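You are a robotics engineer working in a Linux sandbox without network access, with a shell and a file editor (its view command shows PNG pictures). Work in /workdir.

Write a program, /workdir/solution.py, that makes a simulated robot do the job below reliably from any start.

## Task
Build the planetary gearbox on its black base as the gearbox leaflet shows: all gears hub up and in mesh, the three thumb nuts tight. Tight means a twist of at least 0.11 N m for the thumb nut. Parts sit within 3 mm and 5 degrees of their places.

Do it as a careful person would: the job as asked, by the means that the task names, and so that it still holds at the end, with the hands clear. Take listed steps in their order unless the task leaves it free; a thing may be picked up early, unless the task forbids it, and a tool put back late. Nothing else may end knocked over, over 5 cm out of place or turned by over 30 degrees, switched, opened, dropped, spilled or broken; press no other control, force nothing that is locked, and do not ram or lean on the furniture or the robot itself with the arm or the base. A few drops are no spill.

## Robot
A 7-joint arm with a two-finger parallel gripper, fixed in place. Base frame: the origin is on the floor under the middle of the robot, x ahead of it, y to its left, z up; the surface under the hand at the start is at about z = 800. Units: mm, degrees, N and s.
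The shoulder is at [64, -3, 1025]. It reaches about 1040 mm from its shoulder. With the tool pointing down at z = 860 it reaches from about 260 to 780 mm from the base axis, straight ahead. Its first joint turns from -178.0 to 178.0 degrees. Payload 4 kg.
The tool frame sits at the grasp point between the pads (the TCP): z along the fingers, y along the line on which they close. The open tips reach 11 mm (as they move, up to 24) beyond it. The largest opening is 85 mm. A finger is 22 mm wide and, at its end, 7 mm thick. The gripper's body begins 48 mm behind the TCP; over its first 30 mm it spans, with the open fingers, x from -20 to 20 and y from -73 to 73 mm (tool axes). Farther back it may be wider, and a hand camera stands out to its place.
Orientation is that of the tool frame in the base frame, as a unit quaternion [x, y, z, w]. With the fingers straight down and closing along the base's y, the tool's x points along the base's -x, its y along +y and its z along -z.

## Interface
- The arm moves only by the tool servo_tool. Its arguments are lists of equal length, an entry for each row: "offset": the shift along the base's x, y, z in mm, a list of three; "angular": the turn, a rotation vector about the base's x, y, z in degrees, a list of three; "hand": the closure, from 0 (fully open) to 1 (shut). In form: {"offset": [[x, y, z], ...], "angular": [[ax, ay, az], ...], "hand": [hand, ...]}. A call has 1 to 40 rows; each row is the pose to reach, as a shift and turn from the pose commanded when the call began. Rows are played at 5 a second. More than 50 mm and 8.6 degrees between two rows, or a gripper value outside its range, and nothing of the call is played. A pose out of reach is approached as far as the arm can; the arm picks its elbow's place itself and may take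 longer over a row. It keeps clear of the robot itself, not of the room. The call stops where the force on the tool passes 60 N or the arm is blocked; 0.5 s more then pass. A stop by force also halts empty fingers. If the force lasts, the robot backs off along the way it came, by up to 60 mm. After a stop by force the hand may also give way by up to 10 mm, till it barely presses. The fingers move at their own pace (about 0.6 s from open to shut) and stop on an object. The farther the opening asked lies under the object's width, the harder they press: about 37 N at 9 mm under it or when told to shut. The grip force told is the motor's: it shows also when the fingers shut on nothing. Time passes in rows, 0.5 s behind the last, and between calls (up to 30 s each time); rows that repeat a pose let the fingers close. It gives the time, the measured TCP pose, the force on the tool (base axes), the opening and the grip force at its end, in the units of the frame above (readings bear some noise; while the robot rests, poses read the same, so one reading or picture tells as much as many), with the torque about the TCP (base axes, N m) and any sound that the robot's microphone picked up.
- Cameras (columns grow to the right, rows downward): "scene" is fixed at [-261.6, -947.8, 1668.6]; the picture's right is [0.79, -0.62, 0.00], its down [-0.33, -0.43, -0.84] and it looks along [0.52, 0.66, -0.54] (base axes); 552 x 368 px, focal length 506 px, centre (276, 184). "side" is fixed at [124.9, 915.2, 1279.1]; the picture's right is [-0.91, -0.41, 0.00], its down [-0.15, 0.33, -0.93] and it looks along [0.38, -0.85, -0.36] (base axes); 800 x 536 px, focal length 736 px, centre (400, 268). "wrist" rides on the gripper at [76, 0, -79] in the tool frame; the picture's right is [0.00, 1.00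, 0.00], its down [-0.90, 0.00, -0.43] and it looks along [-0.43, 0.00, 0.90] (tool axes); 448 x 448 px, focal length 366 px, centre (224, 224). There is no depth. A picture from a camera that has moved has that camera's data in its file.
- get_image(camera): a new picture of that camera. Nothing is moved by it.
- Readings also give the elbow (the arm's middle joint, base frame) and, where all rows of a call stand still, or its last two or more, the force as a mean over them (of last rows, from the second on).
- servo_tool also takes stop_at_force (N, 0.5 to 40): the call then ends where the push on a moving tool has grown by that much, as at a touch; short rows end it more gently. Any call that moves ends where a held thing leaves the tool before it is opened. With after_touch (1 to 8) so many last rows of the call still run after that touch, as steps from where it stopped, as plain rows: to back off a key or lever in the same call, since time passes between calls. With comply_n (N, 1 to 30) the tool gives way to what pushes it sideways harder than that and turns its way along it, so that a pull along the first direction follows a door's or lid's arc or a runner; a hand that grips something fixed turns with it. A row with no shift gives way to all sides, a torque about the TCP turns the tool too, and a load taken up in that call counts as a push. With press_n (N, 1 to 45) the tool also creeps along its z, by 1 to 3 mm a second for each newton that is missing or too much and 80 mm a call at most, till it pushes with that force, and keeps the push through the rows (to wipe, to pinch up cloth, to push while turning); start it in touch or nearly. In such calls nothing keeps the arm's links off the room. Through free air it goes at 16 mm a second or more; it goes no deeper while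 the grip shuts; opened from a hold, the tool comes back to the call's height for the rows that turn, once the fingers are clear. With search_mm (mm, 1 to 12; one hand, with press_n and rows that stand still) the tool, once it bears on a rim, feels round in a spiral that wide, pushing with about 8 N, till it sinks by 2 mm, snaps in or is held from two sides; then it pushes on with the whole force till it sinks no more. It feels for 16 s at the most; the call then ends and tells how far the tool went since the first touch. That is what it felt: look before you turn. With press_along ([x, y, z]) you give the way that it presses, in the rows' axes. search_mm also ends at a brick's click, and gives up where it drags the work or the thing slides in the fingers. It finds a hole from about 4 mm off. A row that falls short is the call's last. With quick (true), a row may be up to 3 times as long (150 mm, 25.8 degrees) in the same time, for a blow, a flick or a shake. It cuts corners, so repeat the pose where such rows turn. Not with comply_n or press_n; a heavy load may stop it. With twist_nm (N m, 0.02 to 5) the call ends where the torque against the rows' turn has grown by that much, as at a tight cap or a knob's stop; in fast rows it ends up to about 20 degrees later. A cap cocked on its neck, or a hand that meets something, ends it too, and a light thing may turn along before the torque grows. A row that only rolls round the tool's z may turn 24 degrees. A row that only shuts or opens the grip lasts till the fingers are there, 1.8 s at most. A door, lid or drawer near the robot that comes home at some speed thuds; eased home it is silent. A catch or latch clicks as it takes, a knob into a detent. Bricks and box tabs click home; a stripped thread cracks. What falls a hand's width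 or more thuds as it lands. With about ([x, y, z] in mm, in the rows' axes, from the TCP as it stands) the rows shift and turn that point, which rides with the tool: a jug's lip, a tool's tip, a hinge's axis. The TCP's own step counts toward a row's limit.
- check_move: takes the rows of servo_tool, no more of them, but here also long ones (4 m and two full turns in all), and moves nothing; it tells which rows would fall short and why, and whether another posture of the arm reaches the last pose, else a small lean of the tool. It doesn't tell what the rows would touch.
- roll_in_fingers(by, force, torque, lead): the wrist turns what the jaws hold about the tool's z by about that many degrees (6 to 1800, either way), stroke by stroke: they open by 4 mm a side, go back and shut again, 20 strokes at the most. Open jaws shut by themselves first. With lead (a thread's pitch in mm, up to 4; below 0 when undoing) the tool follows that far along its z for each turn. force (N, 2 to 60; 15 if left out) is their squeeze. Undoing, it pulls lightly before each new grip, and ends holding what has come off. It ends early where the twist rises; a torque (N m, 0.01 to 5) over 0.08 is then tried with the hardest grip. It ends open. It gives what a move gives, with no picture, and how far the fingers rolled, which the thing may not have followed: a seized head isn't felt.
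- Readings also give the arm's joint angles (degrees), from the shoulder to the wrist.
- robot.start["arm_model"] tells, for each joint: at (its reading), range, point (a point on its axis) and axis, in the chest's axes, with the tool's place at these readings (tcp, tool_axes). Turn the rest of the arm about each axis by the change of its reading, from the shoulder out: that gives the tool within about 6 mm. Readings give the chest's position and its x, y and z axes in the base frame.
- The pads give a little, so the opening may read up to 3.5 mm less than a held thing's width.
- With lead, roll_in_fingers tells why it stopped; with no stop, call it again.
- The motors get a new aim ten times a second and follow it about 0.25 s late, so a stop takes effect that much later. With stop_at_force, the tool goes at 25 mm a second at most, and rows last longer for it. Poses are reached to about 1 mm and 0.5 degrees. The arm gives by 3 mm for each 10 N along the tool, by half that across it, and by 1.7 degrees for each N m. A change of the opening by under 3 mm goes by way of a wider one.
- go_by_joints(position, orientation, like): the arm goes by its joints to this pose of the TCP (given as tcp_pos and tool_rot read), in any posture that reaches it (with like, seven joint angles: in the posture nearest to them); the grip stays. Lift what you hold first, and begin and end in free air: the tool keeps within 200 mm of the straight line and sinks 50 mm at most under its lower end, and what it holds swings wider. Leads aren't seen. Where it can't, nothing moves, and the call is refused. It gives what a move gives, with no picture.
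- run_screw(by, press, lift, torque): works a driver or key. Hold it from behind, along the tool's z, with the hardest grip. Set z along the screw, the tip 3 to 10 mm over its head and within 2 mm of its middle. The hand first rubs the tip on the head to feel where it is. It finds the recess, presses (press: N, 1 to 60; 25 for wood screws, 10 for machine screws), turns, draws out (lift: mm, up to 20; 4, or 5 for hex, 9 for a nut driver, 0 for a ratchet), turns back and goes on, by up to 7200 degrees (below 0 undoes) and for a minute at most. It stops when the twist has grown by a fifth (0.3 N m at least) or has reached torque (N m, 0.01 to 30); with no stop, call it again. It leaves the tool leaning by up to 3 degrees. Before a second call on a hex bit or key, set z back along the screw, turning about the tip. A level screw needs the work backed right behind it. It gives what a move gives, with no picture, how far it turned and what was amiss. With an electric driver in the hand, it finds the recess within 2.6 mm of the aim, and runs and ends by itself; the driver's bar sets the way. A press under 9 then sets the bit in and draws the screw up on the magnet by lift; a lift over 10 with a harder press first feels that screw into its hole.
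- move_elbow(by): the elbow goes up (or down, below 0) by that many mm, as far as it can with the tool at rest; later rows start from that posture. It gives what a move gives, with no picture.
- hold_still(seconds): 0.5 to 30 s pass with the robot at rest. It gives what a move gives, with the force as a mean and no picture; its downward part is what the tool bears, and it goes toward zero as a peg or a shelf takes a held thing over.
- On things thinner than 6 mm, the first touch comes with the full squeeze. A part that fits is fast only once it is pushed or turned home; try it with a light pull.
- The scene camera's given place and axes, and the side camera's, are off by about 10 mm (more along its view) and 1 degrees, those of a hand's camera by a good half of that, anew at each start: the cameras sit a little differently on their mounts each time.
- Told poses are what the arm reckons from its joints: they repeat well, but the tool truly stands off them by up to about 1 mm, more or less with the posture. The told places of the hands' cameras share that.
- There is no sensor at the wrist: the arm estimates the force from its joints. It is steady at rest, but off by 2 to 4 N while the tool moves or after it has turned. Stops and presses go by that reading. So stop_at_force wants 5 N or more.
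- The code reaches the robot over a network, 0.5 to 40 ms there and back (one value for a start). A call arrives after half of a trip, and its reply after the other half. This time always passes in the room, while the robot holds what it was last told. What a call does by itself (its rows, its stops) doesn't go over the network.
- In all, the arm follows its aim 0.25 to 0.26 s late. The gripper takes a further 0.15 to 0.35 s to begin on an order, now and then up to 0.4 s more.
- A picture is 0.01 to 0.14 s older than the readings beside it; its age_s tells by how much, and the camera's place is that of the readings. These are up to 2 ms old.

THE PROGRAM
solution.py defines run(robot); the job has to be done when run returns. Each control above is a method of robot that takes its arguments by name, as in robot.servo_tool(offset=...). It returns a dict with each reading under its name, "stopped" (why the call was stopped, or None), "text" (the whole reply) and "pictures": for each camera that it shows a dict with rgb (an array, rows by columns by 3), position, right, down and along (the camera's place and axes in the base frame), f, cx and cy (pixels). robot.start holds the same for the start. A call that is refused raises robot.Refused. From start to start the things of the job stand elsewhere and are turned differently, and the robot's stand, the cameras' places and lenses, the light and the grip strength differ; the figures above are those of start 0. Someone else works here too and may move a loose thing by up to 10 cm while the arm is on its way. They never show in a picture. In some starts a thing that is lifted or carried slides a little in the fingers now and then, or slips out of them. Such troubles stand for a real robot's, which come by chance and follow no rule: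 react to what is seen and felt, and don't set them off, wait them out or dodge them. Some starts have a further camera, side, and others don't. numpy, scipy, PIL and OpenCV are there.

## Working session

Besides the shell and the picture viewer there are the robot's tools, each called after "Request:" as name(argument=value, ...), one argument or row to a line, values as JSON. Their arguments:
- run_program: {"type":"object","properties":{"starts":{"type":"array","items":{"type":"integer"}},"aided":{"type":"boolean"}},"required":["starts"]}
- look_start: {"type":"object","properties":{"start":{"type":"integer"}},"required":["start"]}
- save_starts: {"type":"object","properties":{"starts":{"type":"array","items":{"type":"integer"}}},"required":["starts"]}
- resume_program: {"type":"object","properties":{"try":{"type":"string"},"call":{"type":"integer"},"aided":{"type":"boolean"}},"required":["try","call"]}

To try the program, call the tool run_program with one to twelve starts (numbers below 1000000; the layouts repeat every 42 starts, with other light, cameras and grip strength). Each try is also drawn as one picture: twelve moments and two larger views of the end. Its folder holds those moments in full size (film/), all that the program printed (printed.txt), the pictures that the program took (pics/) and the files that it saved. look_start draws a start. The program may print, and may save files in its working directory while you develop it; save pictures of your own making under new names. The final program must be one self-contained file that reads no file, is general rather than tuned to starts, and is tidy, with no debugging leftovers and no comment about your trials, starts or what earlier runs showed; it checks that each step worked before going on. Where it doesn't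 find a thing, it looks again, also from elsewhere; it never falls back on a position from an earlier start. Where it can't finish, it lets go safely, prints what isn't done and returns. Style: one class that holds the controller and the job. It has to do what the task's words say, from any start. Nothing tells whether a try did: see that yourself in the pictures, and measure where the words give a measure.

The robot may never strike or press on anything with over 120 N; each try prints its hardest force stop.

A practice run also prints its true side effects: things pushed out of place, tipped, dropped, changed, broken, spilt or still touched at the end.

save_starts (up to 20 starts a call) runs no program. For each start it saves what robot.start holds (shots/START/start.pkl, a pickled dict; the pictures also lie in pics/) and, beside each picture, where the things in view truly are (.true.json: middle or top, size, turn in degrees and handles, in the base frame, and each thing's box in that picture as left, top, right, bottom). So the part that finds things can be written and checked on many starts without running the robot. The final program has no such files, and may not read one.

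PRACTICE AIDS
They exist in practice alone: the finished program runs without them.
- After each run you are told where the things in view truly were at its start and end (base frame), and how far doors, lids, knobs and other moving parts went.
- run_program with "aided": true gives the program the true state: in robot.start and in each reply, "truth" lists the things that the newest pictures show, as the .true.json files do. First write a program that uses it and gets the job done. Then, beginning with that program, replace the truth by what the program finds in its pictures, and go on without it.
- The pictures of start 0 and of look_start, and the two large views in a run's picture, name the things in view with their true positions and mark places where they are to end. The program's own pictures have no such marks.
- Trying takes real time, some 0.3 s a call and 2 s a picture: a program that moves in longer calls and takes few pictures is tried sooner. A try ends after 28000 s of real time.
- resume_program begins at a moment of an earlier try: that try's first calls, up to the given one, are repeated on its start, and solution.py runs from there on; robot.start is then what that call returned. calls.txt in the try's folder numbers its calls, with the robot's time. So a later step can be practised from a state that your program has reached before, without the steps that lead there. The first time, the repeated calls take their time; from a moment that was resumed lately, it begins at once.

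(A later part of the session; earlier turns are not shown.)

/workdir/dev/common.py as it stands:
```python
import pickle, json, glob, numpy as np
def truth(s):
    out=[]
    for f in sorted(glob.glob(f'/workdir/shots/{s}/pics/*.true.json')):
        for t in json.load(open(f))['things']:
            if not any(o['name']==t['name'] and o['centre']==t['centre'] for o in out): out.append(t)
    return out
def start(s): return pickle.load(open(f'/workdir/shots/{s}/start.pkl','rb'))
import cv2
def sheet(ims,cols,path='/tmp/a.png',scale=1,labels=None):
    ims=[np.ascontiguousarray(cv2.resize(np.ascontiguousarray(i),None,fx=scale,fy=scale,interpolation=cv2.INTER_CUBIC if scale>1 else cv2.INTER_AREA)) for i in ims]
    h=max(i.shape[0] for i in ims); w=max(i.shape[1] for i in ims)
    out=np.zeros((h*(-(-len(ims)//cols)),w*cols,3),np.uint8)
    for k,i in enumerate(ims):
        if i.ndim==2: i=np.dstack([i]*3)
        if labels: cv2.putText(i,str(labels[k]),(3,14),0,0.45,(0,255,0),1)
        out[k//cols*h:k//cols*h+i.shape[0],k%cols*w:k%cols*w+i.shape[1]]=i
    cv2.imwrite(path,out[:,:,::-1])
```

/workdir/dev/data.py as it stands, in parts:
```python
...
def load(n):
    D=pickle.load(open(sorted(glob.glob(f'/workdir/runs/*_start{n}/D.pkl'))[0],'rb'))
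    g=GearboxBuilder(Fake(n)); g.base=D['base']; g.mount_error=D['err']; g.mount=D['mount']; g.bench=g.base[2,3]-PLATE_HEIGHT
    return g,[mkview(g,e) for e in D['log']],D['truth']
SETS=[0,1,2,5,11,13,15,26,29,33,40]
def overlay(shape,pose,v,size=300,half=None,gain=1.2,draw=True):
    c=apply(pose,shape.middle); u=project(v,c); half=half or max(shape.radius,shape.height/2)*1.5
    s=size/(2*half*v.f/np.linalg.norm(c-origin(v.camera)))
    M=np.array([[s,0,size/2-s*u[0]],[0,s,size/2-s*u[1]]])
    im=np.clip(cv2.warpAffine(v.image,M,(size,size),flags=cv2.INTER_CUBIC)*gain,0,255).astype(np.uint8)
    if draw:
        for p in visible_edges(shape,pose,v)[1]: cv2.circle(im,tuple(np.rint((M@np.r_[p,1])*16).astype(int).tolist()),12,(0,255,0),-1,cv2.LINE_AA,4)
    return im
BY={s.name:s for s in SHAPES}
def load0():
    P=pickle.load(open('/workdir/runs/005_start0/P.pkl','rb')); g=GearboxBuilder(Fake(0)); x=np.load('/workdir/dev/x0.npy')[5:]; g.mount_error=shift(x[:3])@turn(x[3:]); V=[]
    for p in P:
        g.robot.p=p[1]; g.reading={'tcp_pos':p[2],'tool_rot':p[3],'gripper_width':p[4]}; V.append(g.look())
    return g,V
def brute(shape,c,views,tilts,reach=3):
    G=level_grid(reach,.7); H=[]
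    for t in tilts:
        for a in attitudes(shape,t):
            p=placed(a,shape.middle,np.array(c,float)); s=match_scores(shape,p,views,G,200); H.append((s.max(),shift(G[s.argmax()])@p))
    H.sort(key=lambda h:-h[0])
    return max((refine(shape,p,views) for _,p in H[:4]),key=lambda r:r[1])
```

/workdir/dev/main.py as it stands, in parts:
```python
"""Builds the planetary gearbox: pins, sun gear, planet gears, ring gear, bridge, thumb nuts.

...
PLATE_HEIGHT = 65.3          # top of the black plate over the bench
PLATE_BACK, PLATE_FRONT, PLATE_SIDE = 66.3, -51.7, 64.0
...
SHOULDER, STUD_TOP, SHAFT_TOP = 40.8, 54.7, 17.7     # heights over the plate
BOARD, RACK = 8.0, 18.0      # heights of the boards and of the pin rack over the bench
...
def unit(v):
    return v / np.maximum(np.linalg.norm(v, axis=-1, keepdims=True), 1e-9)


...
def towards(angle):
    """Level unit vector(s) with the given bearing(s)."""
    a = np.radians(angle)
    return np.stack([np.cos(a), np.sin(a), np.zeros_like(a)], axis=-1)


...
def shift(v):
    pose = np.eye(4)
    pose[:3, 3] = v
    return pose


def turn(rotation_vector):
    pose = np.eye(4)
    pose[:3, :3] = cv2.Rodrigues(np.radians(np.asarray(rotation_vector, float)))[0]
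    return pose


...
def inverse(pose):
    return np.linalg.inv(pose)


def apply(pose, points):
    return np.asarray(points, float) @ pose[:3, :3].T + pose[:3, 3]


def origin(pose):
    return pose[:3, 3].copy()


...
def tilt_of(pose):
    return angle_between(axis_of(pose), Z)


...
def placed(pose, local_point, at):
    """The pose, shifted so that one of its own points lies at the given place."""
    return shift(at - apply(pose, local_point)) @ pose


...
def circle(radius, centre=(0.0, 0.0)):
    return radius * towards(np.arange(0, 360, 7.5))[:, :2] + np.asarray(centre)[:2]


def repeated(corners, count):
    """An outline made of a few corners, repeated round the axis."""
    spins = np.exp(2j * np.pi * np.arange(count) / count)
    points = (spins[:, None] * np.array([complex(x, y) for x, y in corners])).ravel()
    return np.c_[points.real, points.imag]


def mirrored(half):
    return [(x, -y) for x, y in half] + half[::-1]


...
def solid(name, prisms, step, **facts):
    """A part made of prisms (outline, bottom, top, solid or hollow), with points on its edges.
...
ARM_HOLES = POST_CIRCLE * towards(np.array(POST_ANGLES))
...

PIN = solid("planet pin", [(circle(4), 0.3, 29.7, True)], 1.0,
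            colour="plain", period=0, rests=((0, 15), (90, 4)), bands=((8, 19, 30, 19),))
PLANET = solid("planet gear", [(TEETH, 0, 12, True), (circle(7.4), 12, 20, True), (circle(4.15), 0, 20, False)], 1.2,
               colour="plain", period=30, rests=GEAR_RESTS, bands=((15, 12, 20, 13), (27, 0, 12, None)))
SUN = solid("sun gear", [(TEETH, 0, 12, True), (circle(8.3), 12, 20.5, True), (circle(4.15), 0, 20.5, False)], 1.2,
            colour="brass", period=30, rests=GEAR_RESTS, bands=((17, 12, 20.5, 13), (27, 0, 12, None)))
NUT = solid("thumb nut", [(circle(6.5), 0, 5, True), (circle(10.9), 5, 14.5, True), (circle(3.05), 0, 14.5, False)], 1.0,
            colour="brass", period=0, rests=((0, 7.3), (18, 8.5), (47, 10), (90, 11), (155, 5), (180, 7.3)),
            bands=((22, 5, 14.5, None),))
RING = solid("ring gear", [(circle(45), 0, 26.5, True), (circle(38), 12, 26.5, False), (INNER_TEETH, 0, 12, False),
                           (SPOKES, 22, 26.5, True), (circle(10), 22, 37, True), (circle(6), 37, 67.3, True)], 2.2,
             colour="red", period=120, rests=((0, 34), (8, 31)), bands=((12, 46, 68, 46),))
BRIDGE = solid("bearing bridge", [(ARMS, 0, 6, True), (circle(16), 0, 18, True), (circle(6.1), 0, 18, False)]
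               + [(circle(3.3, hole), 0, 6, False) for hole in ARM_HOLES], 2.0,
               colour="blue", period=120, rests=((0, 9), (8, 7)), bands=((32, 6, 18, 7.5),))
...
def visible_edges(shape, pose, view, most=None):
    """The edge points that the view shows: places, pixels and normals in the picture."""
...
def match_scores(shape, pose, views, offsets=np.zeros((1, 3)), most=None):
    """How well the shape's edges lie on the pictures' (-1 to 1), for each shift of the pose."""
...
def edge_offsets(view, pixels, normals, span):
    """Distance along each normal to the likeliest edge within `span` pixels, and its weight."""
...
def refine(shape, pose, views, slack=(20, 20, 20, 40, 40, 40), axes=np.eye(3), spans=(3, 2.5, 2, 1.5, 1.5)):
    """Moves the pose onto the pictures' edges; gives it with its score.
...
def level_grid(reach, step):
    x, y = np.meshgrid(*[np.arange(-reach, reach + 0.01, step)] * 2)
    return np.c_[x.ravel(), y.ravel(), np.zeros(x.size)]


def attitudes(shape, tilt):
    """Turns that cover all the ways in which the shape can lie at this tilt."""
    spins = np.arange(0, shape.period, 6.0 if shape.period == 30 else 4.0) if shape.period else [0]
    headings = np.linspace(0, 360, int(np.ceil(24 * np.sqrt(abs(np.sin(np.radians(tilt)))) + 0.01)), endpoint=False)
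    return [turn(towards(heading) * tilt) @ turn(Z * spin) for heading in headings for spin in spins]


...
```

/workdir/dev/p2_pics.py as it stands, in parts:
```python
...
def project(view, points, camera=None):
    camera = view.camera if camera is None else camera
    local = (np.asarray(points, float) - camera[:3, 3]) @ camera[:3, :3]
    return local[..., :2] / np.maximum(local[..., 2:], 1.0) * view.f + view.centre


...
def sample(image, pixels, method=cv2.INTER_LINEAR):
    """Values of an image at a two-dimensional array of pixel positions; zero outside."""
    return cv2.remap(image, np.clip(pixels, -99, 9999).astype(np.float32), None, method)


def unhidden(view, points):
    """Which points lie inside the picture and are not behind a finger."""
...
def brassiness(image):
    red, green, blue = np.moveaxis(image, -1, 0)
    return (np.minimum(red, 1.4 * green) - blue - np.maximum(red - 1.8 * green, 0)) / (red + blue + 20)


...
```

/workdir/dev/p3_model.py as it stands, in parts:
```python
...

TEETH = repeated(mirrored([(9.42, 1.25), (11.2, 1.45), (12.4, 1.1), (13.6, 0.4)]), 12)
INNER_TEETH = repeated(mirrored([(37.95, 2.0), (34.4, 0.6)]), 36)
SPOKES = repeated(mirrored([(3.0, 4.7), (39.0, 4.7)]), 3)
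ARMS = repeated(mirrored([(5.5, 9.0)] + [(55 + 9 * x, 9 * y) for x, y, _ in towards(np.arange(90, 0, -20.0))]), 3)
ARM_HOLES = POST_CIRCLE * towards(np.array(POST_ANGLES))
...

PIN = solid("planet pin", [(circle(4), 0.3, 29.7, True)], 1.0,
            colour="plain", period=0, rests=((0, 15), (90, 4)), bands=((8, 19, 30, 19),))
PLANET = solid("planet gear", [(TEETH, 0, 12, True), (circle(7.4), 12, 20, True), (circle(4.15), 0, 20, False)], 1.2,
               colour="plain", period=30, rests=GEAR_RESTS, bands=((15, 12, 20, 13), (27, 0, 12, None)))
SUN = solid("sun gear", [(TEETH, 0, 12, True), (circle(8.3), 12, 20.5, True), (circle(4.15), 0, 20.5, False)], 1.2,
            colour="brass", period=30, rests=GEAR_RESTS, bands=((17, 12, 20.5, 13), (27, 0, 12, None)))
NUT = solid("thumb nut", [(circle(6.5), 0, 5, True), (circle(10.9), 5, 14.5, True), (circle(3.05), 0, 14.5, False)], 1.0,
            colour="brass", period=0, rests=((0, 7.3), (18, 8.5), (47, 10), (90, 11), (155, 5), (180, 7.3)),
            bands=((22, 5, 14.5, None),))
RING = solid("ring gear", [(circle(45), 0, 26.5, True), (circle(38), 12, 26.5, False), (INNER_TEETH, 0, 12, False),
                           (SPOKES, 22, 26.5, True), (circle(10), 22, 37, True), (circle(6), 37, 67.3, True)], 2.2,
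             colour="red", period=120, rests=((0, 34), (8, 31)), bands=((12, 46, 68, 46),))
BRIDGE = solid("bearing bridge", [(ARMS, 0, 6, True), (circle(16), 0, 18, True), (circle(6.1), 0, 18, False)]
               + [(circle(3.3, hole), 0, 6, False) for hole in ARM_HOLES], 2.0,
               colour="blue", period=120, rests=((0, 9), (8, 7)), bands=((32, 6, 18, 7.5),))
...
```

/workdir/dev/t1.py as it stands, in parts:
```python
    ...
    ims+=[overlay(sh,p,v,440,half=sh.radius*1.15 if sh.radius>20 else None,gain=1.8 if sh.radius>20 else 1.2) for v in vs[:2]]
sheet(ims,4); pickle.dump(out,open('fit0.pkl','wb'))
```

View /tmp/a.png

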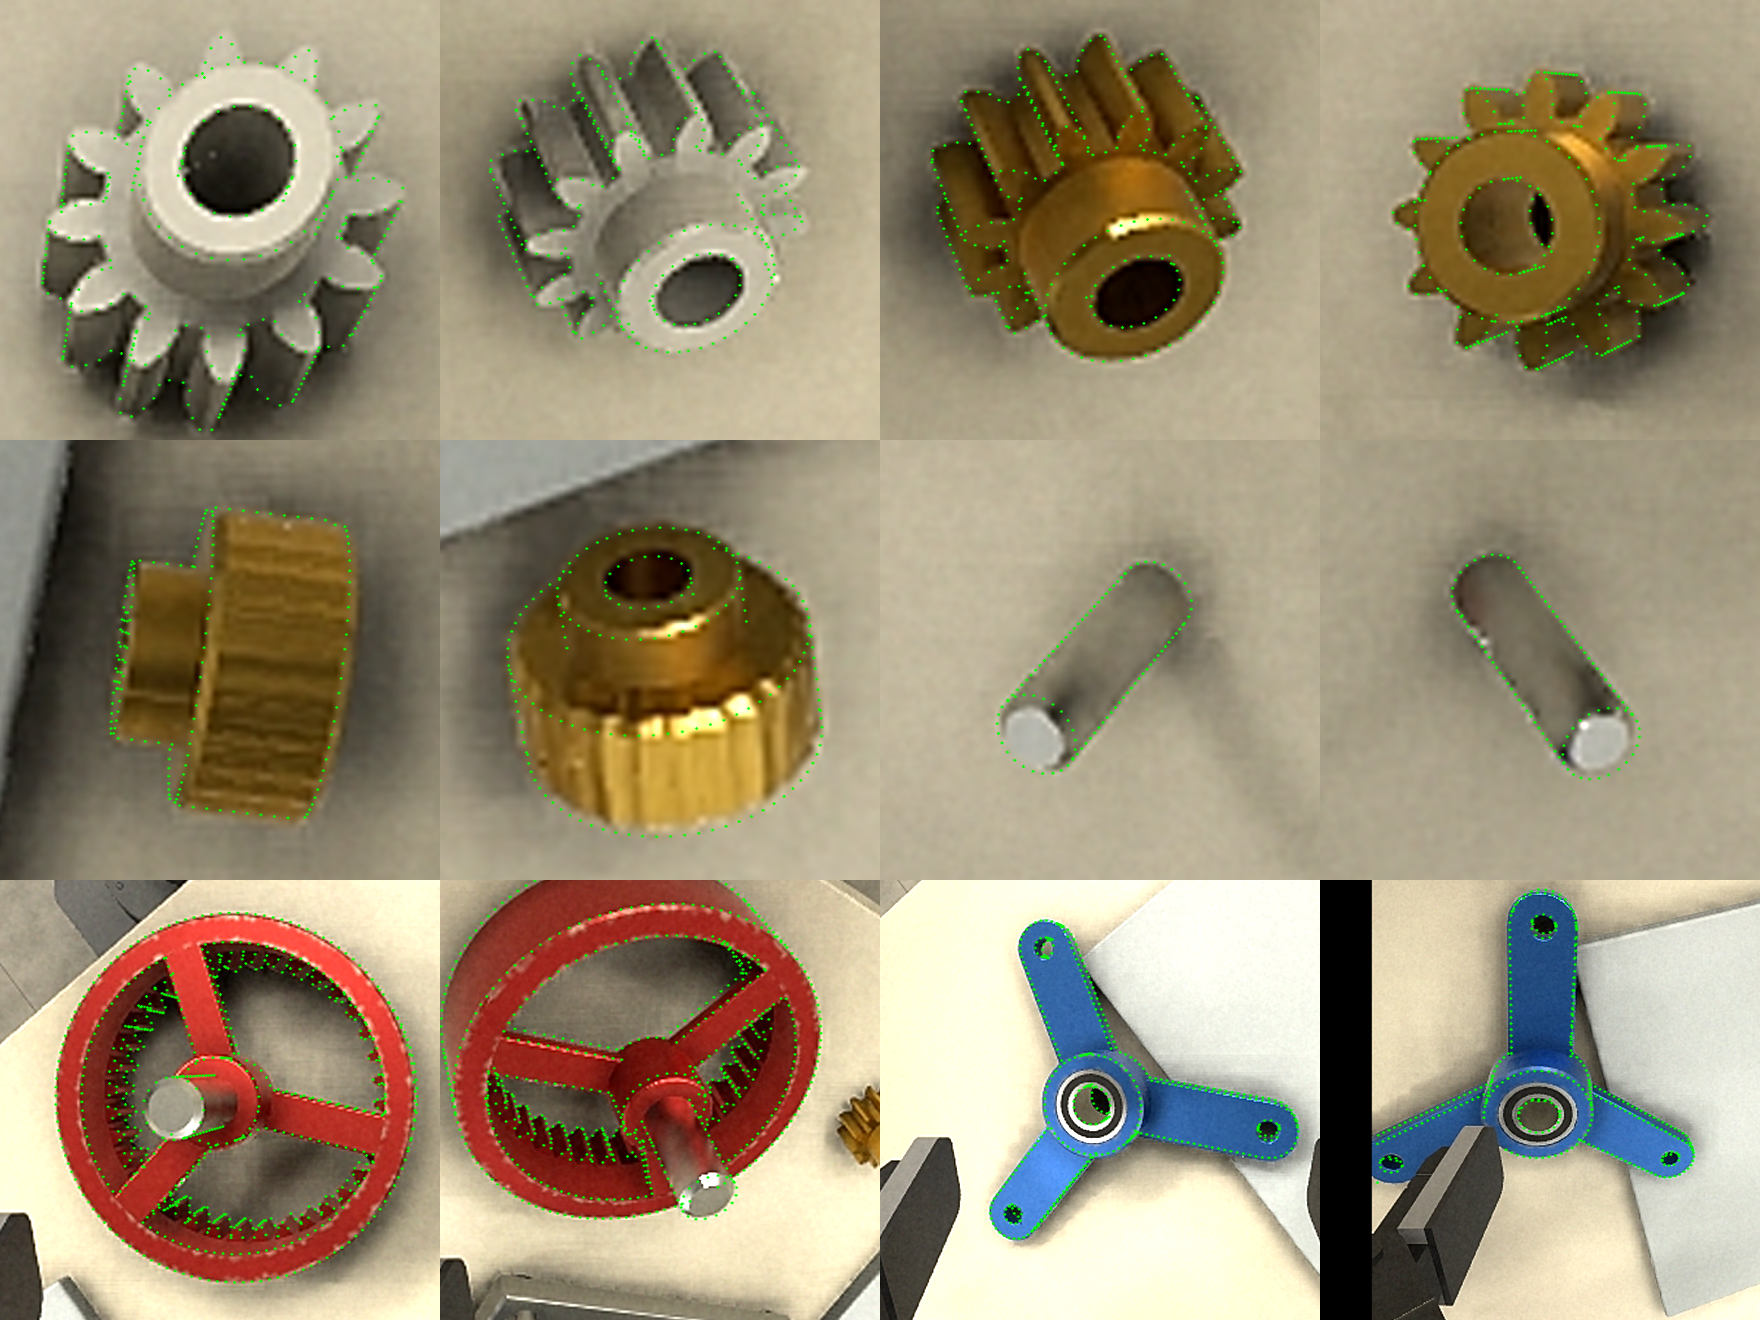

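```bash
cd /workdir/dev; cat > t2.py <<'E'
from data import *
g,V=load0(); F=pickle.load(open('fit0.pkl','rb'))
inst={k:[(p,[V[i] for i in ids])] for k,(p,ids) in F.items()}
inst['thumb nut']+=[(brute(NUT,c,[V[i] for i in ids],[0])[0],[V[i] for i in ids]) for c,ids in (([613,-202,807],[22,23,24]),([562,-37,807],[26,27,34,1]))]
for n in (1,2,15,26):
    g,W,T=load(n)
    for t in T:
        if t['name'] in BY:
            sh=BY[t['name']]; c=np.array(t['centre'])
            vs=sorted([v for v in W[11:] if unhidden(v,c+sh.radius*towards(np.arange(0,360,45.))).all()],key=lambda v:np.linalg.norm(origin(v.camera)-c))[:4]
            if len(vs)>1 and (sh.radius>20 or np.linalg.norm(origin(vs[0].camera)-c)<290):
                p,s=brute(sh,c,vs,[t['tilt']],16 if sh is BRIDGE else 3)
                if s>.3 and len(inst[sh.name])<6: inst[sh.name].append((p,vs))
def rot(o,a): return apply(turn(Z*a),np.c_[o,0*o[:,0]])[:,:2]
def gear(q): return [(repeated(mirrored([(q['root'],q['w0']),(11.2,q['w1']),(12.4,q['w2']),(q['tip'],.4)]),12),0,q['t'],True),(circle(q['hub']),q['t'],q['h']-q['ch'],True),(circle(q['hub']-.01),q['h']-.3,q['h'],True)][:2]+[(circle(q['bore']),0,q['h'],False)]
B={'planet gear':(gear,dict(root=9.42,w0=1.25,w1=1.45,w2=1.1,tip=13.6,t=12,hub=7.4,h=20,ch=0,bore=4.15)),
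'sun gear':(gear,dict(root=9.42,w0=1.25,w1=1.45,w2=1.1,tip=13.6,t=12,hub=8.3,h=20.5,ch=0,bore=4.15)),
'planet pin':(lambda q:[(circle(q['r']),0,q['h'],True)],dict(r=4,h=29.4)),
'thumb nut':(lambda q:[(circle(q['c']),0,q['z'],True),(circle(q['r']),q['z'],q['h']-q['ch'],True),(circle(q['b']),0,q['h'],False)],dict(c=6.5,z=5,r=10.9,h=14.5,ch=0,b=3.05)),
'ring gear':(lambda q:[(circle(q['o']),0,q['h'],True),(circle(q['i']),q['t'],q['h2'],False),(rot(repeated(mirrored([(37.95,q['w0']),(q['tip'],q['w1'])]),36),q['ph']*3),0,q['t'],False),(repeated(mirrored([(3,q['sw']),(39,q['sw'])]),3),q['s0'],q['s1'],True),(circle(q['hr']),q['s0'],q['hh'],True),(circle(q['sr']),q['hh'],q['top'],True)],dict(o=45,h=26.5,h2=26.5,i=38,t=12,w0=2,w1=.6,tip=34.4,ph=0,sw=4.7,s0=22,s1=26.5,hr=10,hh=37,sr=6,top=67.3)),
'bearing bridge':(lambda q:[(repeated(mirrored([(5.5,q['w'])]+[(55+q['w']*x,q['w']*y) for x,y,_ in towards(np.arange(90,0,-20.))]),3),0,q['t'],True),(circle(q['r']),0,q['h']-q['ch'],True),(circle(q['b']),0,q['h'],False)]+[(circle(q['hole'],h),0,q['t'],False) for h in ARM_HOLES],dict(w=9,t=6,r=16,h=18,ch=0,b=6.1,hole=3.3))}
def cost(name,q,keep=False):
    sh=solid(name,B[name][0](q),1.0 if name[0] not in 'rb' else 1.5); tot=cnt=0
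    for k,(p,vs) in enumerate(inst[name]):
        p,_=refine(sh,p,vs,spans=(1.5,))
        if keep: inst[name][k]=(p,vs)
        for v in vs:
            _,px,nn=visible_edges(sh,p,v); d,w=edge_offsets(v,px,nn,1.5); tot+=(w*np.exp(-d**2/.7)).sum(); cnt+=len(d)
    return tot/cnt
for name in sys.argv[1:]:
    q=dict(B[name][1]); c0=c=cost(name,q,True)
    if 'ph' in q: print([(a,round(cost(name,dict(q,ph=a/3)),3)) for a in range(-5,5)])
    for st in (.6,.3,.3,.15):
        for k in q:
            for sg in (1,-1):
                while (c2:=cost(name,dict(q,**{k:q[k]+sg*st})))>c+.001: q[k]+=sg*st; c=c2
        c=cost(name,q,True)
    print(name,len(inst[name]),round(c0,3),round(c,3),{k:round(v,2) for k,v in q.items()},flush=True)
E
export OMP_NUM_THREADS=1 OPENBLAS_NUM_THREADS=1; python3 t2.py "planet gear" "sun gear" "planet pin" "thumb nut" "bearing bridge" & python3 t2.py "ring gear"; wait
```

```text
planet gear 6 0.59 0.644 {'root': 9.57, 'w0': 1.85, 'w1': 1.75, 'w2': 1.4, 'tip': 13.6, 't': 11.85, 'hub': 7.4, 'h': 19.4, 'ch': 0, 'bore': 3.85}
sun gear 5 0.607 0.646 {'root': 9.42, 'w0': 1.85, 'w1': 1.6, 'w2': 1.25, 'tip': 13.6, 't': 12, 'hub': 8.6, 'h': 20.8, 'ch': 0.3, 'bore': 4.0}
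planet pin 6 0.578 0.603 {'r': 3.85, 'h': 28.8}
thumb nut 6 0.583 0.62 {'c': 6.35, 'z': 5.9, 'r': 10.6, 'h': 14.8, 'ch': 0.3, 'b': 2.9}
[(-5, np.float64(0.505)), (-4, np.float64(0.513)), (-3, np.float64(0.522)), (-2, np.float64(0.522)), (-1, np.float64(0.56)), (0, np.float64(0.578)), (1, np.float64(0.558)), (2, np.float64(0.523)), (3, np.float64(0.523)), (4, np.float64(0.512))]
ring gear 3 0.578 0.638 {'o': 44.7, 'h': 25.9, 'h2': 26.5, 'i': 38, 't': 11.7, 'w0': 2.6, 'w1': 0.0, 'tip': 34.1, 'ph': 0, 'sw': 4.7, 's0': 22, 's1': 26.5, 'hr': 10.75, 'hh': 37.6, 'sr': 6, 'top': 66.1}
bearing bridge 3 0.531 0.672 {'w': 9.6, 't': 5.55, 'r': 16.9, 'h': 17.1, 'ch': 0.6, 'b': 5.95, 'hole': 3.15}
```

```bash
cd /workdir/dev; python3 - <<'E'
s=open('p3_model.py').read()
for a,b in [("[(9.42, 1.25), (11.2, 1.45), (12.4, 1.1), (13.6, 0.4)]","[(9.45, 1.55), (11.2, 1.6), (12.4, 1.25), (13.6, 0.45)]"),
("[(37.95, 2.0), (34.4, 0.6)]","[(37.95, 2.3), (34.3, 0.4)]"),
("[(5.5, 9.0)] + [(55 + 9 * x, 9 * y) for x, y, _ in towards(np.arange(90, 0, -20.0))]","[(5.6, 9.5)] + [(55 + x, y) for x, y, _ in 9.5 * towards(np.arange(90, 0, -20.0))]"),
("circle(4), 0.3, 29.7","circle(3.9), 0.5, 29.5"),
("(circle(7.4), 12, 20, True), (circle(4.15), 0, 20, False)], 1.2,\n               colour","(circle(7.4), 12, 19.7, True), (circle(4), 0, 19.7, False)],\n               1.2, colour"),
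("(circle(8.3), 12, 20.5, True), (circle(4.15), 0, 20.5, False)], 1.2,\n            colour","(circle(8.6), 12, 20.7, True), (circle(4), 0, 20.7, False)],\n            1.2, colour"),
("(circle(6.5), 0, 5, True), (circle(10.9), 5, 14.5, True), (circle(3.05), 0, 14.5, False)], 1.0,\n            colour","(circle(6.4), 0, 5.6, True), (circle(10.7), 5.6, 14.6, True), (circle(3), 0, 14.6, False)],\n            1.0, colour"),
("(circle(45), 0, 26.5, True), (circle(38), 12, 26.5, False)","(circle(44.8), 0, 26.4, True), (circle(38), 12, 26.4, False)"),
("(SPOKES, 22, 26.5, True), (circle(10), 22, 37, True), (circle(6), 37, 67.3, True)","(SPOKES, 22, 26.4, True), (circle(10.7), 22, 37.6, True), (circle(6), 37.6, 66.8, True)"),
("(ARMS, 0, 6, True), (circle(16), 0, 18, True), (circle(6.1), 0, 18, False)","(ARMS, 0, 5.7, True), (circle(16.9), 0, 17.1, True), (circle(6), 0, 17.1, False)"),
("(circle(3.3, hole), 0, 6, False)","(circle(3.2, hole), 0, 5.7, False)")]:
    assert a in s,a; s=s.replace(a,b)
open('p3_model.py','w').write(s)
E
cat > p3b_tmp <<'E'
E
rm p3b_tmp; mv p4_arm.py p5_arm.py
cat > p4_bench.py <<'E'

# ---------------------------------------------------------------- the bench
# A map has one cell for each mm of the base's frame, rows along x and columns along y.

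MAP_CORNER, MAP_SIZE = np.array([-330, -660]), (800, 1320)


def map_cells(base, points):
    cells = np.rint(apply(inverse(base), points)[..., :2]).astype(int) - MAP_CORNER
    return tuple(np.moveaxis(np.clip(cells, 0, np.array(MAP_SIZE) - 1), -1, 0))


def map_points(base, rows, columns, height):
    return apply(base, np.stack(np.broadcast_arrays(rows + MAP_CORNER[0], columns + MAP_CORNER[1],
                                                    height - base[2, 3]), axis=-1))


def grown(heights, margin):
    return cv2.dilate(heights, cv2.getStructuringElement(cv2.MORPH_ELLIPSE, (2 * margin + 1,) * 2))


def in_sight(view, base, points):
    """Which points the view shows, hidden by neither a finger nor the base's plate."""
    local, eye = apply(inverse(base), points), apply(inverse(base), origin(view.camera))
    hidden = np.zeros(local.shape[:-1], bool)
    for level in (0, -12):
        x, y, _ = np.moveaxis(local + (eye - local) * (level - local[..., 2:]) / (eye[2] - local[..., 2:]), -1, 0)
        hidden |= (x > PLATE_FRONT - 2) & (x < PLATE_BACK + 2) & (np.abs(y) < PLATE_SIDE + 2)
    return unhidden(view, points) & ~(hidden & (local[..., 2] < -12))


def mosaic(base, views, layers, height, favour_overhead=4):
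    """A map of the mean of the views' layers, as they lie on a level plane."""
    points = map_points(base, *(np.mgrid[:MAP_SIZE[0]:2, :MAP_SIZE[1]:2] + 0.5), height)
    total, weights = 0, 1e-30
    for view, layer in zip(views, layers):
        weight = in_sight(view, base, points) * unit(origin(view.camera) - points)[..., 2] ** favour_overhead
        total = total + np.atleast_3d(sample(layer.astype(np.float32), project(view, points))) * weight[..., None]
        weights = weights + weight[..., None]
    return cv2.resize((total / weights).astype(np.float32), MAP_SIZE[::-1])


def colour_mask(view, colour):
    """Where a picture has the colour; for plain steel, where edges run in several directions."""
    red, green, blue = np.moveaxis(view.image, -1, 0)
    if colour == "red":
        return red > 1.9 * green + 10
    if colour == "blue":
        return (blue > 1.7 * red + 10) & (green > 0.3 * blue + 0.6 * red)
    if colour == "brass":
        return brassiness(view.image) > 0.33
    return cv2.GaussianBlur(np.abs(view.field), (0, 0), 4) - np.abs(ndimage.gaussian_filter(view.field, 4))


def raised_points(views):
    """Points of printed or textured things, from features that neighbouring views share."""
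    sift = cv2.SIFT_create(500)
    features = [sift.detectAndCompute(v.image.mean(axis=2).astype(np.uint8), v.clear.astype(np.uint8)) for v in views]
    points = [np.zeros((0, 3))]
    for (a, (keys_a, codes_a)), (b, (keys_b, codes_b)) in itertools.combinations(zip(views, features), 2):
        if min(len(keys_a), len(keys_b)) < 5 or not 60 < np.linalg.norm(origin(a.camera) - origin(b.camera)) < 260:
            continue
        matches = cv2.BFMatcher(cv2.NORM_L2, True).match(codes_a, codes_b)
        pixels = np.array([(keys_a[m.queryIdx].pt, keys_b[m.trainIdx].pt) for m in matches])
        found = cv2.triangulatePoints(inverse(a.camera)[:3], inverse(b.camera)[:3],
                                      ((pixels[:, 0] - a.centre) / a.f).T, ((pixels[:, 1] - b.centre) / b.f).T)
        found = (found[:3] / found[3]).T
        points.append(found[np.linalg.norm(project(a, found) - pixels[:, 0], axis=1) < 1.2])
    return np.concatenate(points)


def leaflet_heights(base, views):
    """Map of the leaning leaflet's height over the bench, from a plane through its print."""
    points = apply(inverse(base), raised_points(views)) + PLATE_HEIGHT * Z
    points = points[(points[:, 2] > 8) & (points[:, 2] < 270) & (points[:, 0] > PLATE_BACK + 20)]
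    terms = np.c_[points[:, 1:], np.ones(len(points))]
    best = np.zeros(len(points), bool)
    for three in np.random.default_rng(0).integers(max(len(points), 1), size=(300 * (len(points) > 2), 3)):
        plane = np.linalg.lstsq(terms[three], points[three, 0], rcond=None)[0]
        near = np.abs(terms @ plane - points[:, 0]) < 2.5
        if abs(plane[0]) < 0.6 and 0.3 < plane[1] < 1.5 and near.sum() > best.sum():
            best = near
    if best.sum() < 12:
        return None
    skew, slope, foot = np.linalg.lstsq(terms[best], points[best, 0], rcond=None)[0]
    x, y = np.mgrid[:MAP_SIZE[0], :MAP_SIZE[1]].astype(np.float32) + MAP_CORNER[:, None, None].astype(np.float32)
    sides = np.percentile(points[best, 1] + skew * points[best, 0], [1, 99]) + [-50, 75]
    rise = (x - foot - skew * y) / slope
    inside = (y + skew * x > sides[0]) & (y + skew * x < sides[1]) & (rise > 0)
    return (np.clip(rise, 25, 270) * inside).astype(np.float32)


def boxes_round(mask, smallest):
    """The mask's larger patches, each filled out to the rectangle round it."""
    mask = cv2.morphologyEx(mask.astype(np.uint8), cv2.MORPH_OPEN, np.ones((5, 5)))
    boxes = np.zeros(MAP_SIZE, np.uint8)
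    for outline in cv2.findContours(mask, cv2.RETR_EXTERNAL, cv2.CHAIN_APPROX_SIMPLE)[0]:
        if cv2.contourArea(outline) > smallest:
            cv2.fillConvexPoly(boxes, np.rint(cv2.boxPoints(cv2.minAreaRect(outline))).astype(np.int32), 1)
    return boxes > 0

E
cat > t3.py <<'E'
from data import *
import time
ims=[]
for n in (0,15,40):
    g,V,T=load(n); S=[v for v in V if v.tag=='survey']; t=time.time()
    L=leaflet_heights(g.base,S); print(time.time()-t)
    M=mosaic(g.base,S,[v.image for v in S],g.bench+8,30); print(time.time()-t)
    C=mosaic(g.base,S,[colour_mask(v,'plain') for v in S],g.bench+16)
    C2=mosaic(g.base,S,[colour_mask(v,'plain') for v in S],g.bench+32)
    b=(M[...,2]-M[...,0])/(M[...,2]+M[...,0]+1)
    M[cv2.morphologyEx((L>0).astype(np.uint8),cv2.MORPH_GRADIENT,np.ones((3,3)))>0]=(255,0,0)
    ims+=[x[::-1,::-1][130:730,100:1220] for x in (M.astype(np.uint8),np.clip(np.dstack([C,C2,C2])*700,0,255).astype(np.uint8),np.clip(b*800+180,0,255).astype(np.uint8))]
sheet(ims,3,scale=.58)
E
python3 t3.py
```

```text
0.3996391296386719
0.8472023010253906
0.32860732078552246
0.7882688045501709
0.3163449764251709
0.7209165096282959
```

View /tmp/a.png

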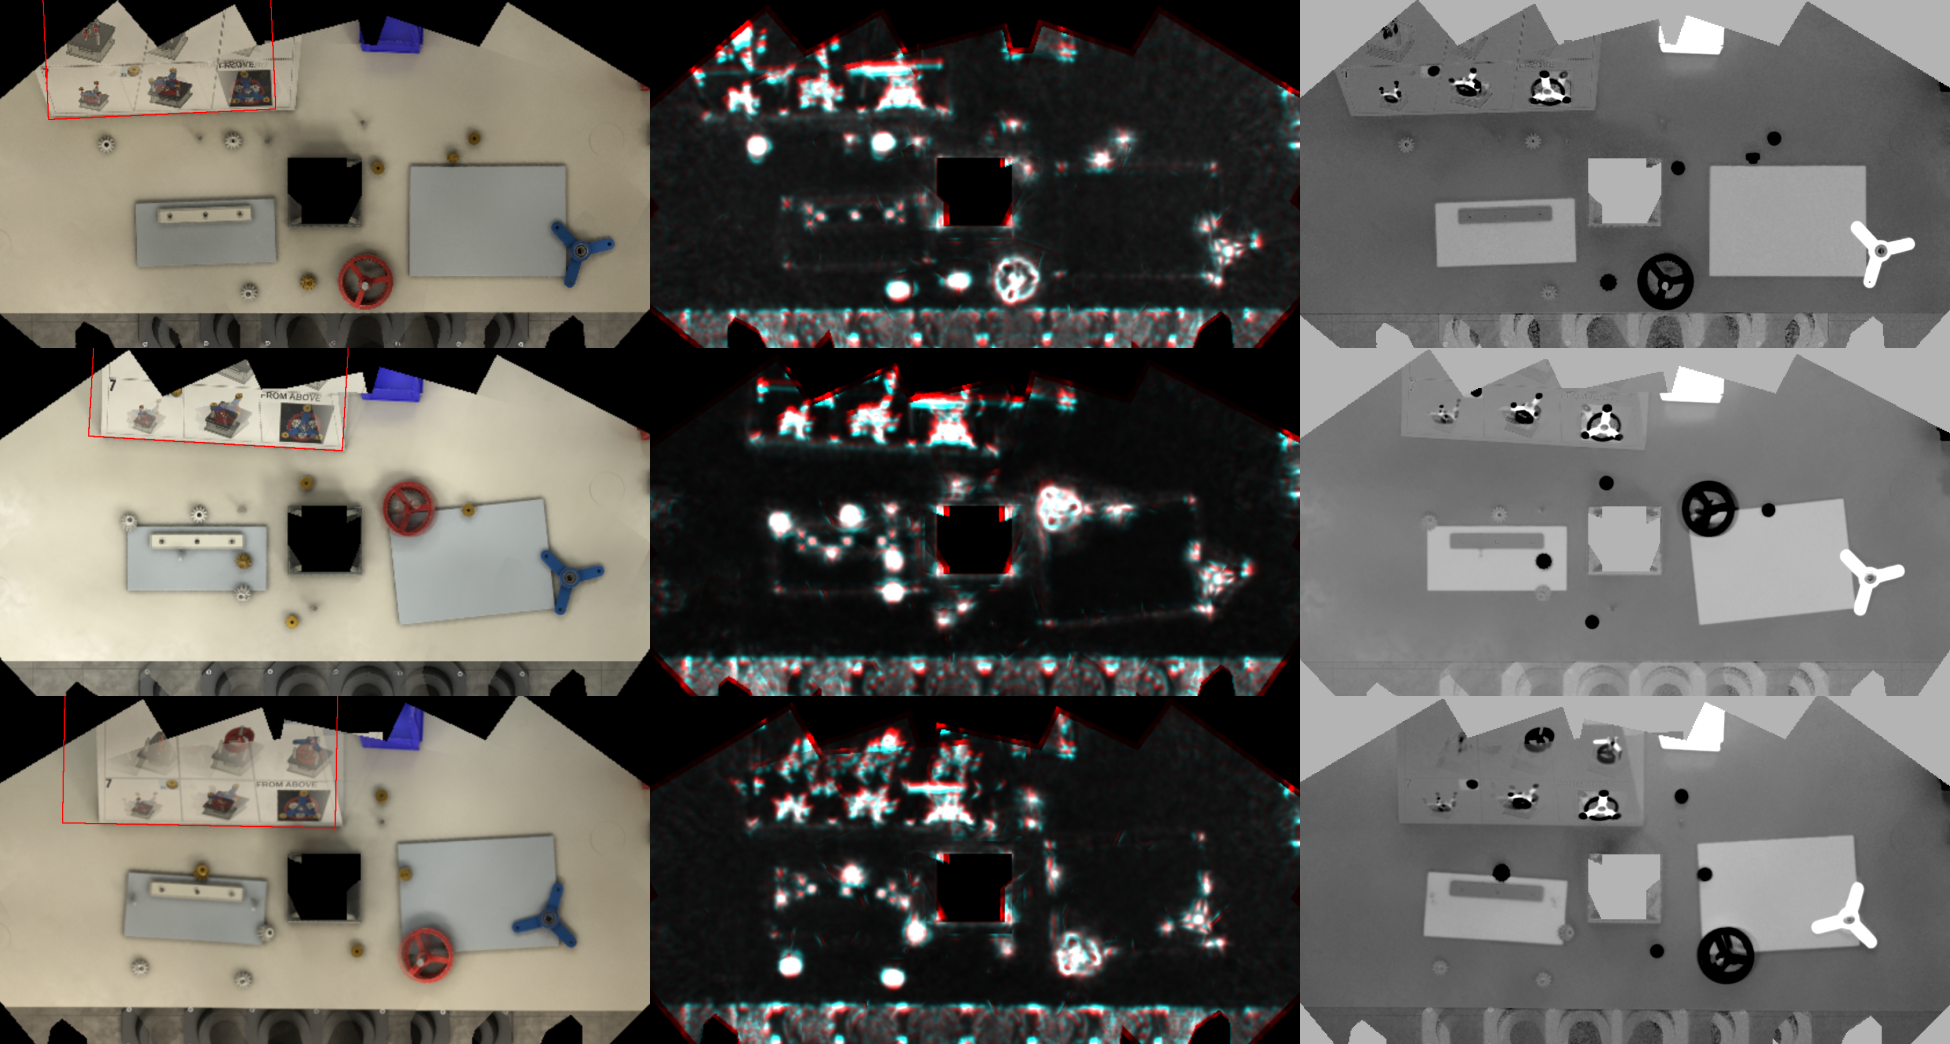

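```bash
cd /workdir/dev; sed -i 's/\[1, 99\]) + \[-50, 75\]/[1, 99]) + [-65, 65]/' p4_bench.py; cat >> p4_bench.py <<'E'

def chart_bench(base, views):
    """Map of the heights of all but the loose parts, and of where on the bench a part can lie."""
    bench = base[2, 3] - PLATE_HEIGHT
    leaflet = leaflet_heights(base, views)
    if leaflet is None:
        return None
    low, high = (mosaic(base, views, [v.image for v in views], bench + level, 30) for level in (BOARD, RACK))
    light = low.mean(axis=2)
    bright = light > 0.72 * np.median(light[light > 1])
    front = np.argmax(bright.sum(axis=1) > 0.6 * np.maximum((light > 1).sum(axis=1), 500))
    top = (light > 1) & (grown(leaflet, 4) == 0)
    top[:front + 4] = False
    blue_low, blue_high = ((m[..., 2] - m[..., 0]) / (m[..., 2] + m[..., 0] + 1) for m in (low, high))
    bare = np.median(blue_low[top & bright])
    limit = (bare + np.median(blue_low[top & bright & (blue_low > bare + 0.05)])) / 2
    boards = boxes_round(top & bright & (blue_low > limit), 9000)
    rack = boxes_round(ndimage.binary_erosion(boards, iterations=7) & (blue_high < limit)
                       & (high.mean(axis=2) > np.median(light[boards])), 1500)
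    bins = boxes_round((low[..., 2] > 2.2 * low[..., 1] + 15) & (leaflet == 0), 700)

    x, y = np.ogrid[:MAP_SIZE[0], :MAP_SIZE[1]]
    x, y = x + MAP_CORNER[0], y + MAP_CORNER[1]
    plate = (x > PLATE_FRONT - 1) & (x < PLATE_BACK + 1) & (np.abs(y) < PLATE_SIDE + 1)
    patches = [(boards, BOARD), (rack, RACK), (bins, 80), (plate, PLATE_HEIGHT),
               (np.hypot(x, y) < 4.5, PLATE_HEIGHT + SHAFT_TOP)]
    patches += [(np.hypot(x - post[0], y - post[1]) < radius, PLATE_HEIGHT + height)
                for post in ARM_HOLES for radius, height in ((6.5, SHOULDER), (3.5, STUD_TOP))]
    heights = leaflet
    for mask, height in patches:
        heights[mask] = np.maximum(heights[mask], height)
    return heights + np.float32(bench), top & (grown(heights, 3) <= RACK)


def likely_places(base, views, shape, allowed, height):
    """Points, best first, where the pictures show something of the shape's colour and size."""
    evidence = mosaic(base, views, [colour_mask(view, shape.colour) for view in views], height)
    evidence = cv2.GaussianBlur(evidence, (0, 0), shape.radius * (0.8 if shape is RING else 0.45))
    least = {PIN.name: 0.06, PLANET.name: 0.24}.get(shape.name, 0.15)
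    peaks = (evidence == cv2.dilate(evidence, np.ones((15, 15)))) & (evidence > least) & allowed
    rows, columns = np.nonzero(peaks)
    order = np.argsort(-evidence[rows, columns])[:60 if shape is PIN else 10]
    return map_points(base, rows[order], columns[order], height)


def best_pose(shape, views, point, floors, reach, rests):
    """The best matching pose near a point, among these ways of resting on these floors."""
    step = np.linalg.norm(origin(views[0].camera) - point) / views[0].f * 1.2
    offsets = np.concatenate([level_grid(reach, step) + (floor - floors[0]) * Z for floor in floors])
    trials = []
    for tilt, height in rests:
        ranked = []
        for attitude in attitudes(shape, tilt):
            pose = placed(attitude, shape.middle, np.r_[point[:2], floors[0] + height])
            scores = match_scores(shape, pose, views[:3], offsets, 160)
            ranked.append((scores.max(), shift(offsets[scores.argmax()]) @ pose))
        trials += sorted(ranked, key=lambda trial: -trial[0])[:3]
    return max((refine(shape, pose, views) for _, pose in trials), key=lambda fit: fit[1])

E
cat > p6_parts.py <<'E'
    # ------------------------------------------------------------ the loose parts

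    def best_views(self, views, point, radius, count=4):
        rim = point + radius * towards(np.arange(0, 360, 45.0))
        shown = [(in_sight(view, self.base, rim).mean(), view) for view in views]
        shown = [(np.linalg.norm(origin(view.camera) - point) / share ** 2, view) for share, view in shown if share > 0.6]
        return [view for _, view in sorted(shown, key=lambda pair: pair[0])[:count]]

    def recognise(self, shape, point, views, reach=8):
        """A part of this shape near the point, however it lies, with the score of the match."""
        views = self.best_views(views, point, shape.radius + 4)
        if not views:
            return SimpleNamespace(shape=shape, pose=shift(point), score=0.0)
        floors = np.unique(self.ground[map_cells(self.base, point + level_grid(shape.radius + 4, 2))])
        floors = floors[np.abs(floors + shape.height / 2 - point[2]) < 25]
        floors = floors if len(floors) else [point[2] - shape.height / 2]
        pose, score = best_pose(shape, views, point, floors, reach, shape.rests[:1])
        if score < SURE or shape is NUT:
            pose, score = max((pose, score), best_pose(shape, views, point, floors, reach, shape.rests[1:]),
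                              key=lambda fit: fit[1])
        return SimpleNamespace(shape=shape, pose=pose, score=score)

E
cat > t3.py <<'E'
from data import *
import main; main.SURE=0.42
import time
for n in map(int,sys.argv[1:]):
    g,V,T=load(n); S=[v for v in V if v.tag=='survey']; t0=time.time()
    g.ground,top=chart_bench(g.base,S); print('start',n,round(time.time()-t0,1))
    found=[]
    for sh in (RING,BRIDGE,SUN,NUT,PLANET,PIN):
        t0=time.time(); out=[]
        for c in likely_places(g.base,S,sh,top,g.bench+4+min(sh.height*.6,20)):
            if any(np.linalg.norm((c-origin(f.pose))[:2])<f.shape.radius+3 for f in found if f.shape.colour!=sh.colour or sh is PIN): continue
            r=g.recognise(sh,c,S); m=apply(r.pose,sh.middle)
            t=min(T,key=lambda t:np.linalg.norm(m-t['centre'])); d=np.linalg.norm(m-t['centre'])
            ok=t['name']==sh.name and d<(3 if sh is not BRIDGE else 16)
            if ok: found.append(r)
            out.append((r.score,f"*{r.score:.2f}({d:.1f},{tilt_of(r.pose):.0f}/{t['tilt']},c{np.linalg.norm((c-m)[:2]):.0f})" if ok else f"{r.score:.2f}"+('!%d'%d if t['name']==sh.name and d<20 else '')+'t%.0f'%tilt_of(r.pose)))
        print('  ',sh.name[-8:],len(out),round(time.time()-t0),' '.join(o for _,o in sorted(out)[::-1][:6]))
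E
export OMP_NUM_THREADS=1 OPENBLAS_NUM_THREADS=1; python3 t3.py 0 1 2 5 > /tmp/o1 & (sleep 2; python3 t3.py 11 15 26 40 > /tmp/o2); wait; cat /tmp/o1 /tmp/o2
```

```text
start 0 1.8
   ing gear 1 1 *0.59(1.4,0/0,c1)
   g bridge 1 1 *0.83(13.6,6/5,c5)
   sun gear 5 5 *0.50(1.1,0/0,c2) 0.29t95 0.29t93 0.19t119 0.18t89
   humb nut 5 2 *0.84(1.6,7/0,c1) *0.80(1.1,7/0,c1) *0.58(1.6,88/90,c1) 0.52t81 0.45t43
   net gear 5 2 *0.52(1.5,1/0,c1) *0.50(2.6,1/0,c1) *0.48(1.3,1/0,c4) 0.38t96 0.26t94
   anet pin 33 3 *0.68(2.8,1/0,c2) 0.68t12 0.52t10 0.51!3t2 0.50t3 0.49t4
start 11 1.9
   ing gear 1 1 *0.55(1.2,0/0,c3)
   g bridge 1 1 *0.85(14.8,1/0,c2)
   sun gear 4 6 *0.46(1.6,29/28,c2) 0.32t90 0.23t119 0.19t93
   humb nut 4 2 *0.89(3.0,17/0,c3) *0.83(2.4,15/0,c2) *0.59(1.9,86/90,c2) 0.41t159
   net gear 4 1 *0.54(2.8,0/0,c2) *0.51(1.5,1/0,c1) *0.51(1.6,1/0,c2) 0.40t59
   anet pin 29 2 0.58!3t2 *0.54(2.0,1/0,c1) 0.50t91 0.49t98 0.42t12 0.42t93
start 15 1.6
   ing gear 1 1 *0.53(2.6,6/9,c2)
   g bridge 1 1 *0.85(14.3,5/5,c3)
   sun gear 4 4 *0.48(1.3,1/0,c1) 0.22t118 0.20t119 0.20t89
   humb nut 4 2 *0.88(2.2,9/0,c2) *0.83(1.8,5/0,c1) *0.81(2.6,10/0,c1) 0.33t157
   net gear 4 5 *0.59(2.0,0/0,c1) *0.52(1.6,33/34,c3) *0.45(2.0,29/28,c1) 0.14t74
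   anet pin 33 2 *0.71(1.2,1/0,c1) *0.62(2.0,1/0,c1) *0.49(1.4,0/0,c4) 0.48t9 0.47t20 0.47t6
start 26 1.4
   ing gear 1 1 *0.60(1.5,0/0,c3)
   g bridge 1 1 *0.84(14.5,0/0,c2)
   sun gear 5 5 *0.44(0.4,1/0,c2) 0.41t84 0.20t88 0.19t123 0.17t114
   humb nut 5 2 *0.84(1.7,7/0,c1) *0.83(1.1,11/0,c2) 0.81!5t5 0.51t90 0.40t48
   net gear 6 3 *0.53(1.6,0/0,c1) *0.52(0.8,0/0,c1) *0.49(1.0,1/0,c2) 0.24t166 0.20t123 0.17t73
   anet pin 34 2 0.66t14 *0.63(1.3,2/0,c2) 0.52t5 0.51t68 *0.50(1.6,2/0,c0) 0.49t88
start 40 1.2
   ing gear 1 1 *0.50(1.2,9/10,c1)
   g bridge 1 1 *0.74(13.4,2/0,c3)
   sun gear 5 5 *0.25(1.2,32/28,c0) 0.24t121 0.19t88 0.17t26 0.00t0
   humb nut 5 2 0.76!3t8 *0.74(1.2,18/0,c2) *0.73(1.8,8/0,c0) 0.65t90 0.37t174
   net gear 5 5 0.34!3t5 *0.33(1.0,1/0,c3) *0.26(0.8,37/36,c5) 0.23t93 0.16t83
   anet pin 31 2 0.47t4 0.44t1 0.44t89 *0.44(2.3,3/0,c2) 0.43t82 0.41t83Traceback (most recent call last):
  File "/workdir/dev/t3.py", line 6, in <module>
    g.ground,top=chart_bench(g.base,S); print('start',n,round(time.time()-t0,1))
    ^^^^^^^^^^^^
TypeError: cannot unpack non-iterable NoneType object
```

```bash
cd /workdir/dev; cat > t4.py <<'E'
from data import *
import main; main.SURE=0.42
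ims=[];lab=[]
for n in (0,26,40):
    g,V,T=load(n); S=[v for v in V if v.tag=='survey']
    g.ground,top=chart_bench(g.base,S); R=[]
    for c in likely_places(g.base,S,PIN,top,g.bench+22):
        if any(np.linalg.norm((c-t['centre'])[:2])<BY[t['name']].radius+4 for t in T if t['name'] in BY and t['name']!=PIN.name): continue
        r=g.recognise(PIN,c,S); m=apply(r.pose,PIN.middle); r.d=min(np.linalg.norm(m-t['centre']) for t in T if t['name']==PIN.name); R.append(r)
    R.sort(key=lambda r:-r.score)
    for r in [r for r in R if r.d<15][:3]+[r for r in R if r.d>15][:3]:
        vs=g.best_views(S,apply(r.pose,PIN.middle),8)
        ims.append(np.hstack([overlay(PIN,r.pose,v,120,draw=r.d>15) for v in vs]+[np.zeros((120,120,3),np.uint8)]*(4-len(vs)))); lab.append(f'{n} s{r.score:.2f} d{r.d:.0f} t{tilt_of(r.pose):.0f} z{r.pose[2,3]-g.bench:.0f}')
sheet(ims,3,labels=lab)
for n in SETS:
    g,V,T=load(n); v=V[12]
    smooth = cv2.GaussianBlur(np.sqrt(v.image + 8), (0, 0), 0.7)
    slope = (cv2.Scharr(smooth, -1, 1, 0) + 1j * cv2.Scharr(smooth, -1, 0, 1)) / 32
    print(n,np.median((np.abs(slope) ** 2).sum(axis=2)).round(4),np.median(v.image,(0,1)))
E
python3 t4.py
```

```text
0 0.0059 [137. 136. 124.]
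1 0.0048 [130. 128. 118.]
2 0.0039 [132. 129. 126.]
5 0.0015 [164. 161. 139.]
11 0.001 [161. 162. 150.]
13 0.008 [169. 165. 145.]
15 0.0025 [151. 155. 147.]
26 0.0021 [134. 139. 133.]
29 0.0037 [159. 147. 122.]
33 0.0029 [153. 156. 141.]
40 0.0036 [157. 155. 144.]
```

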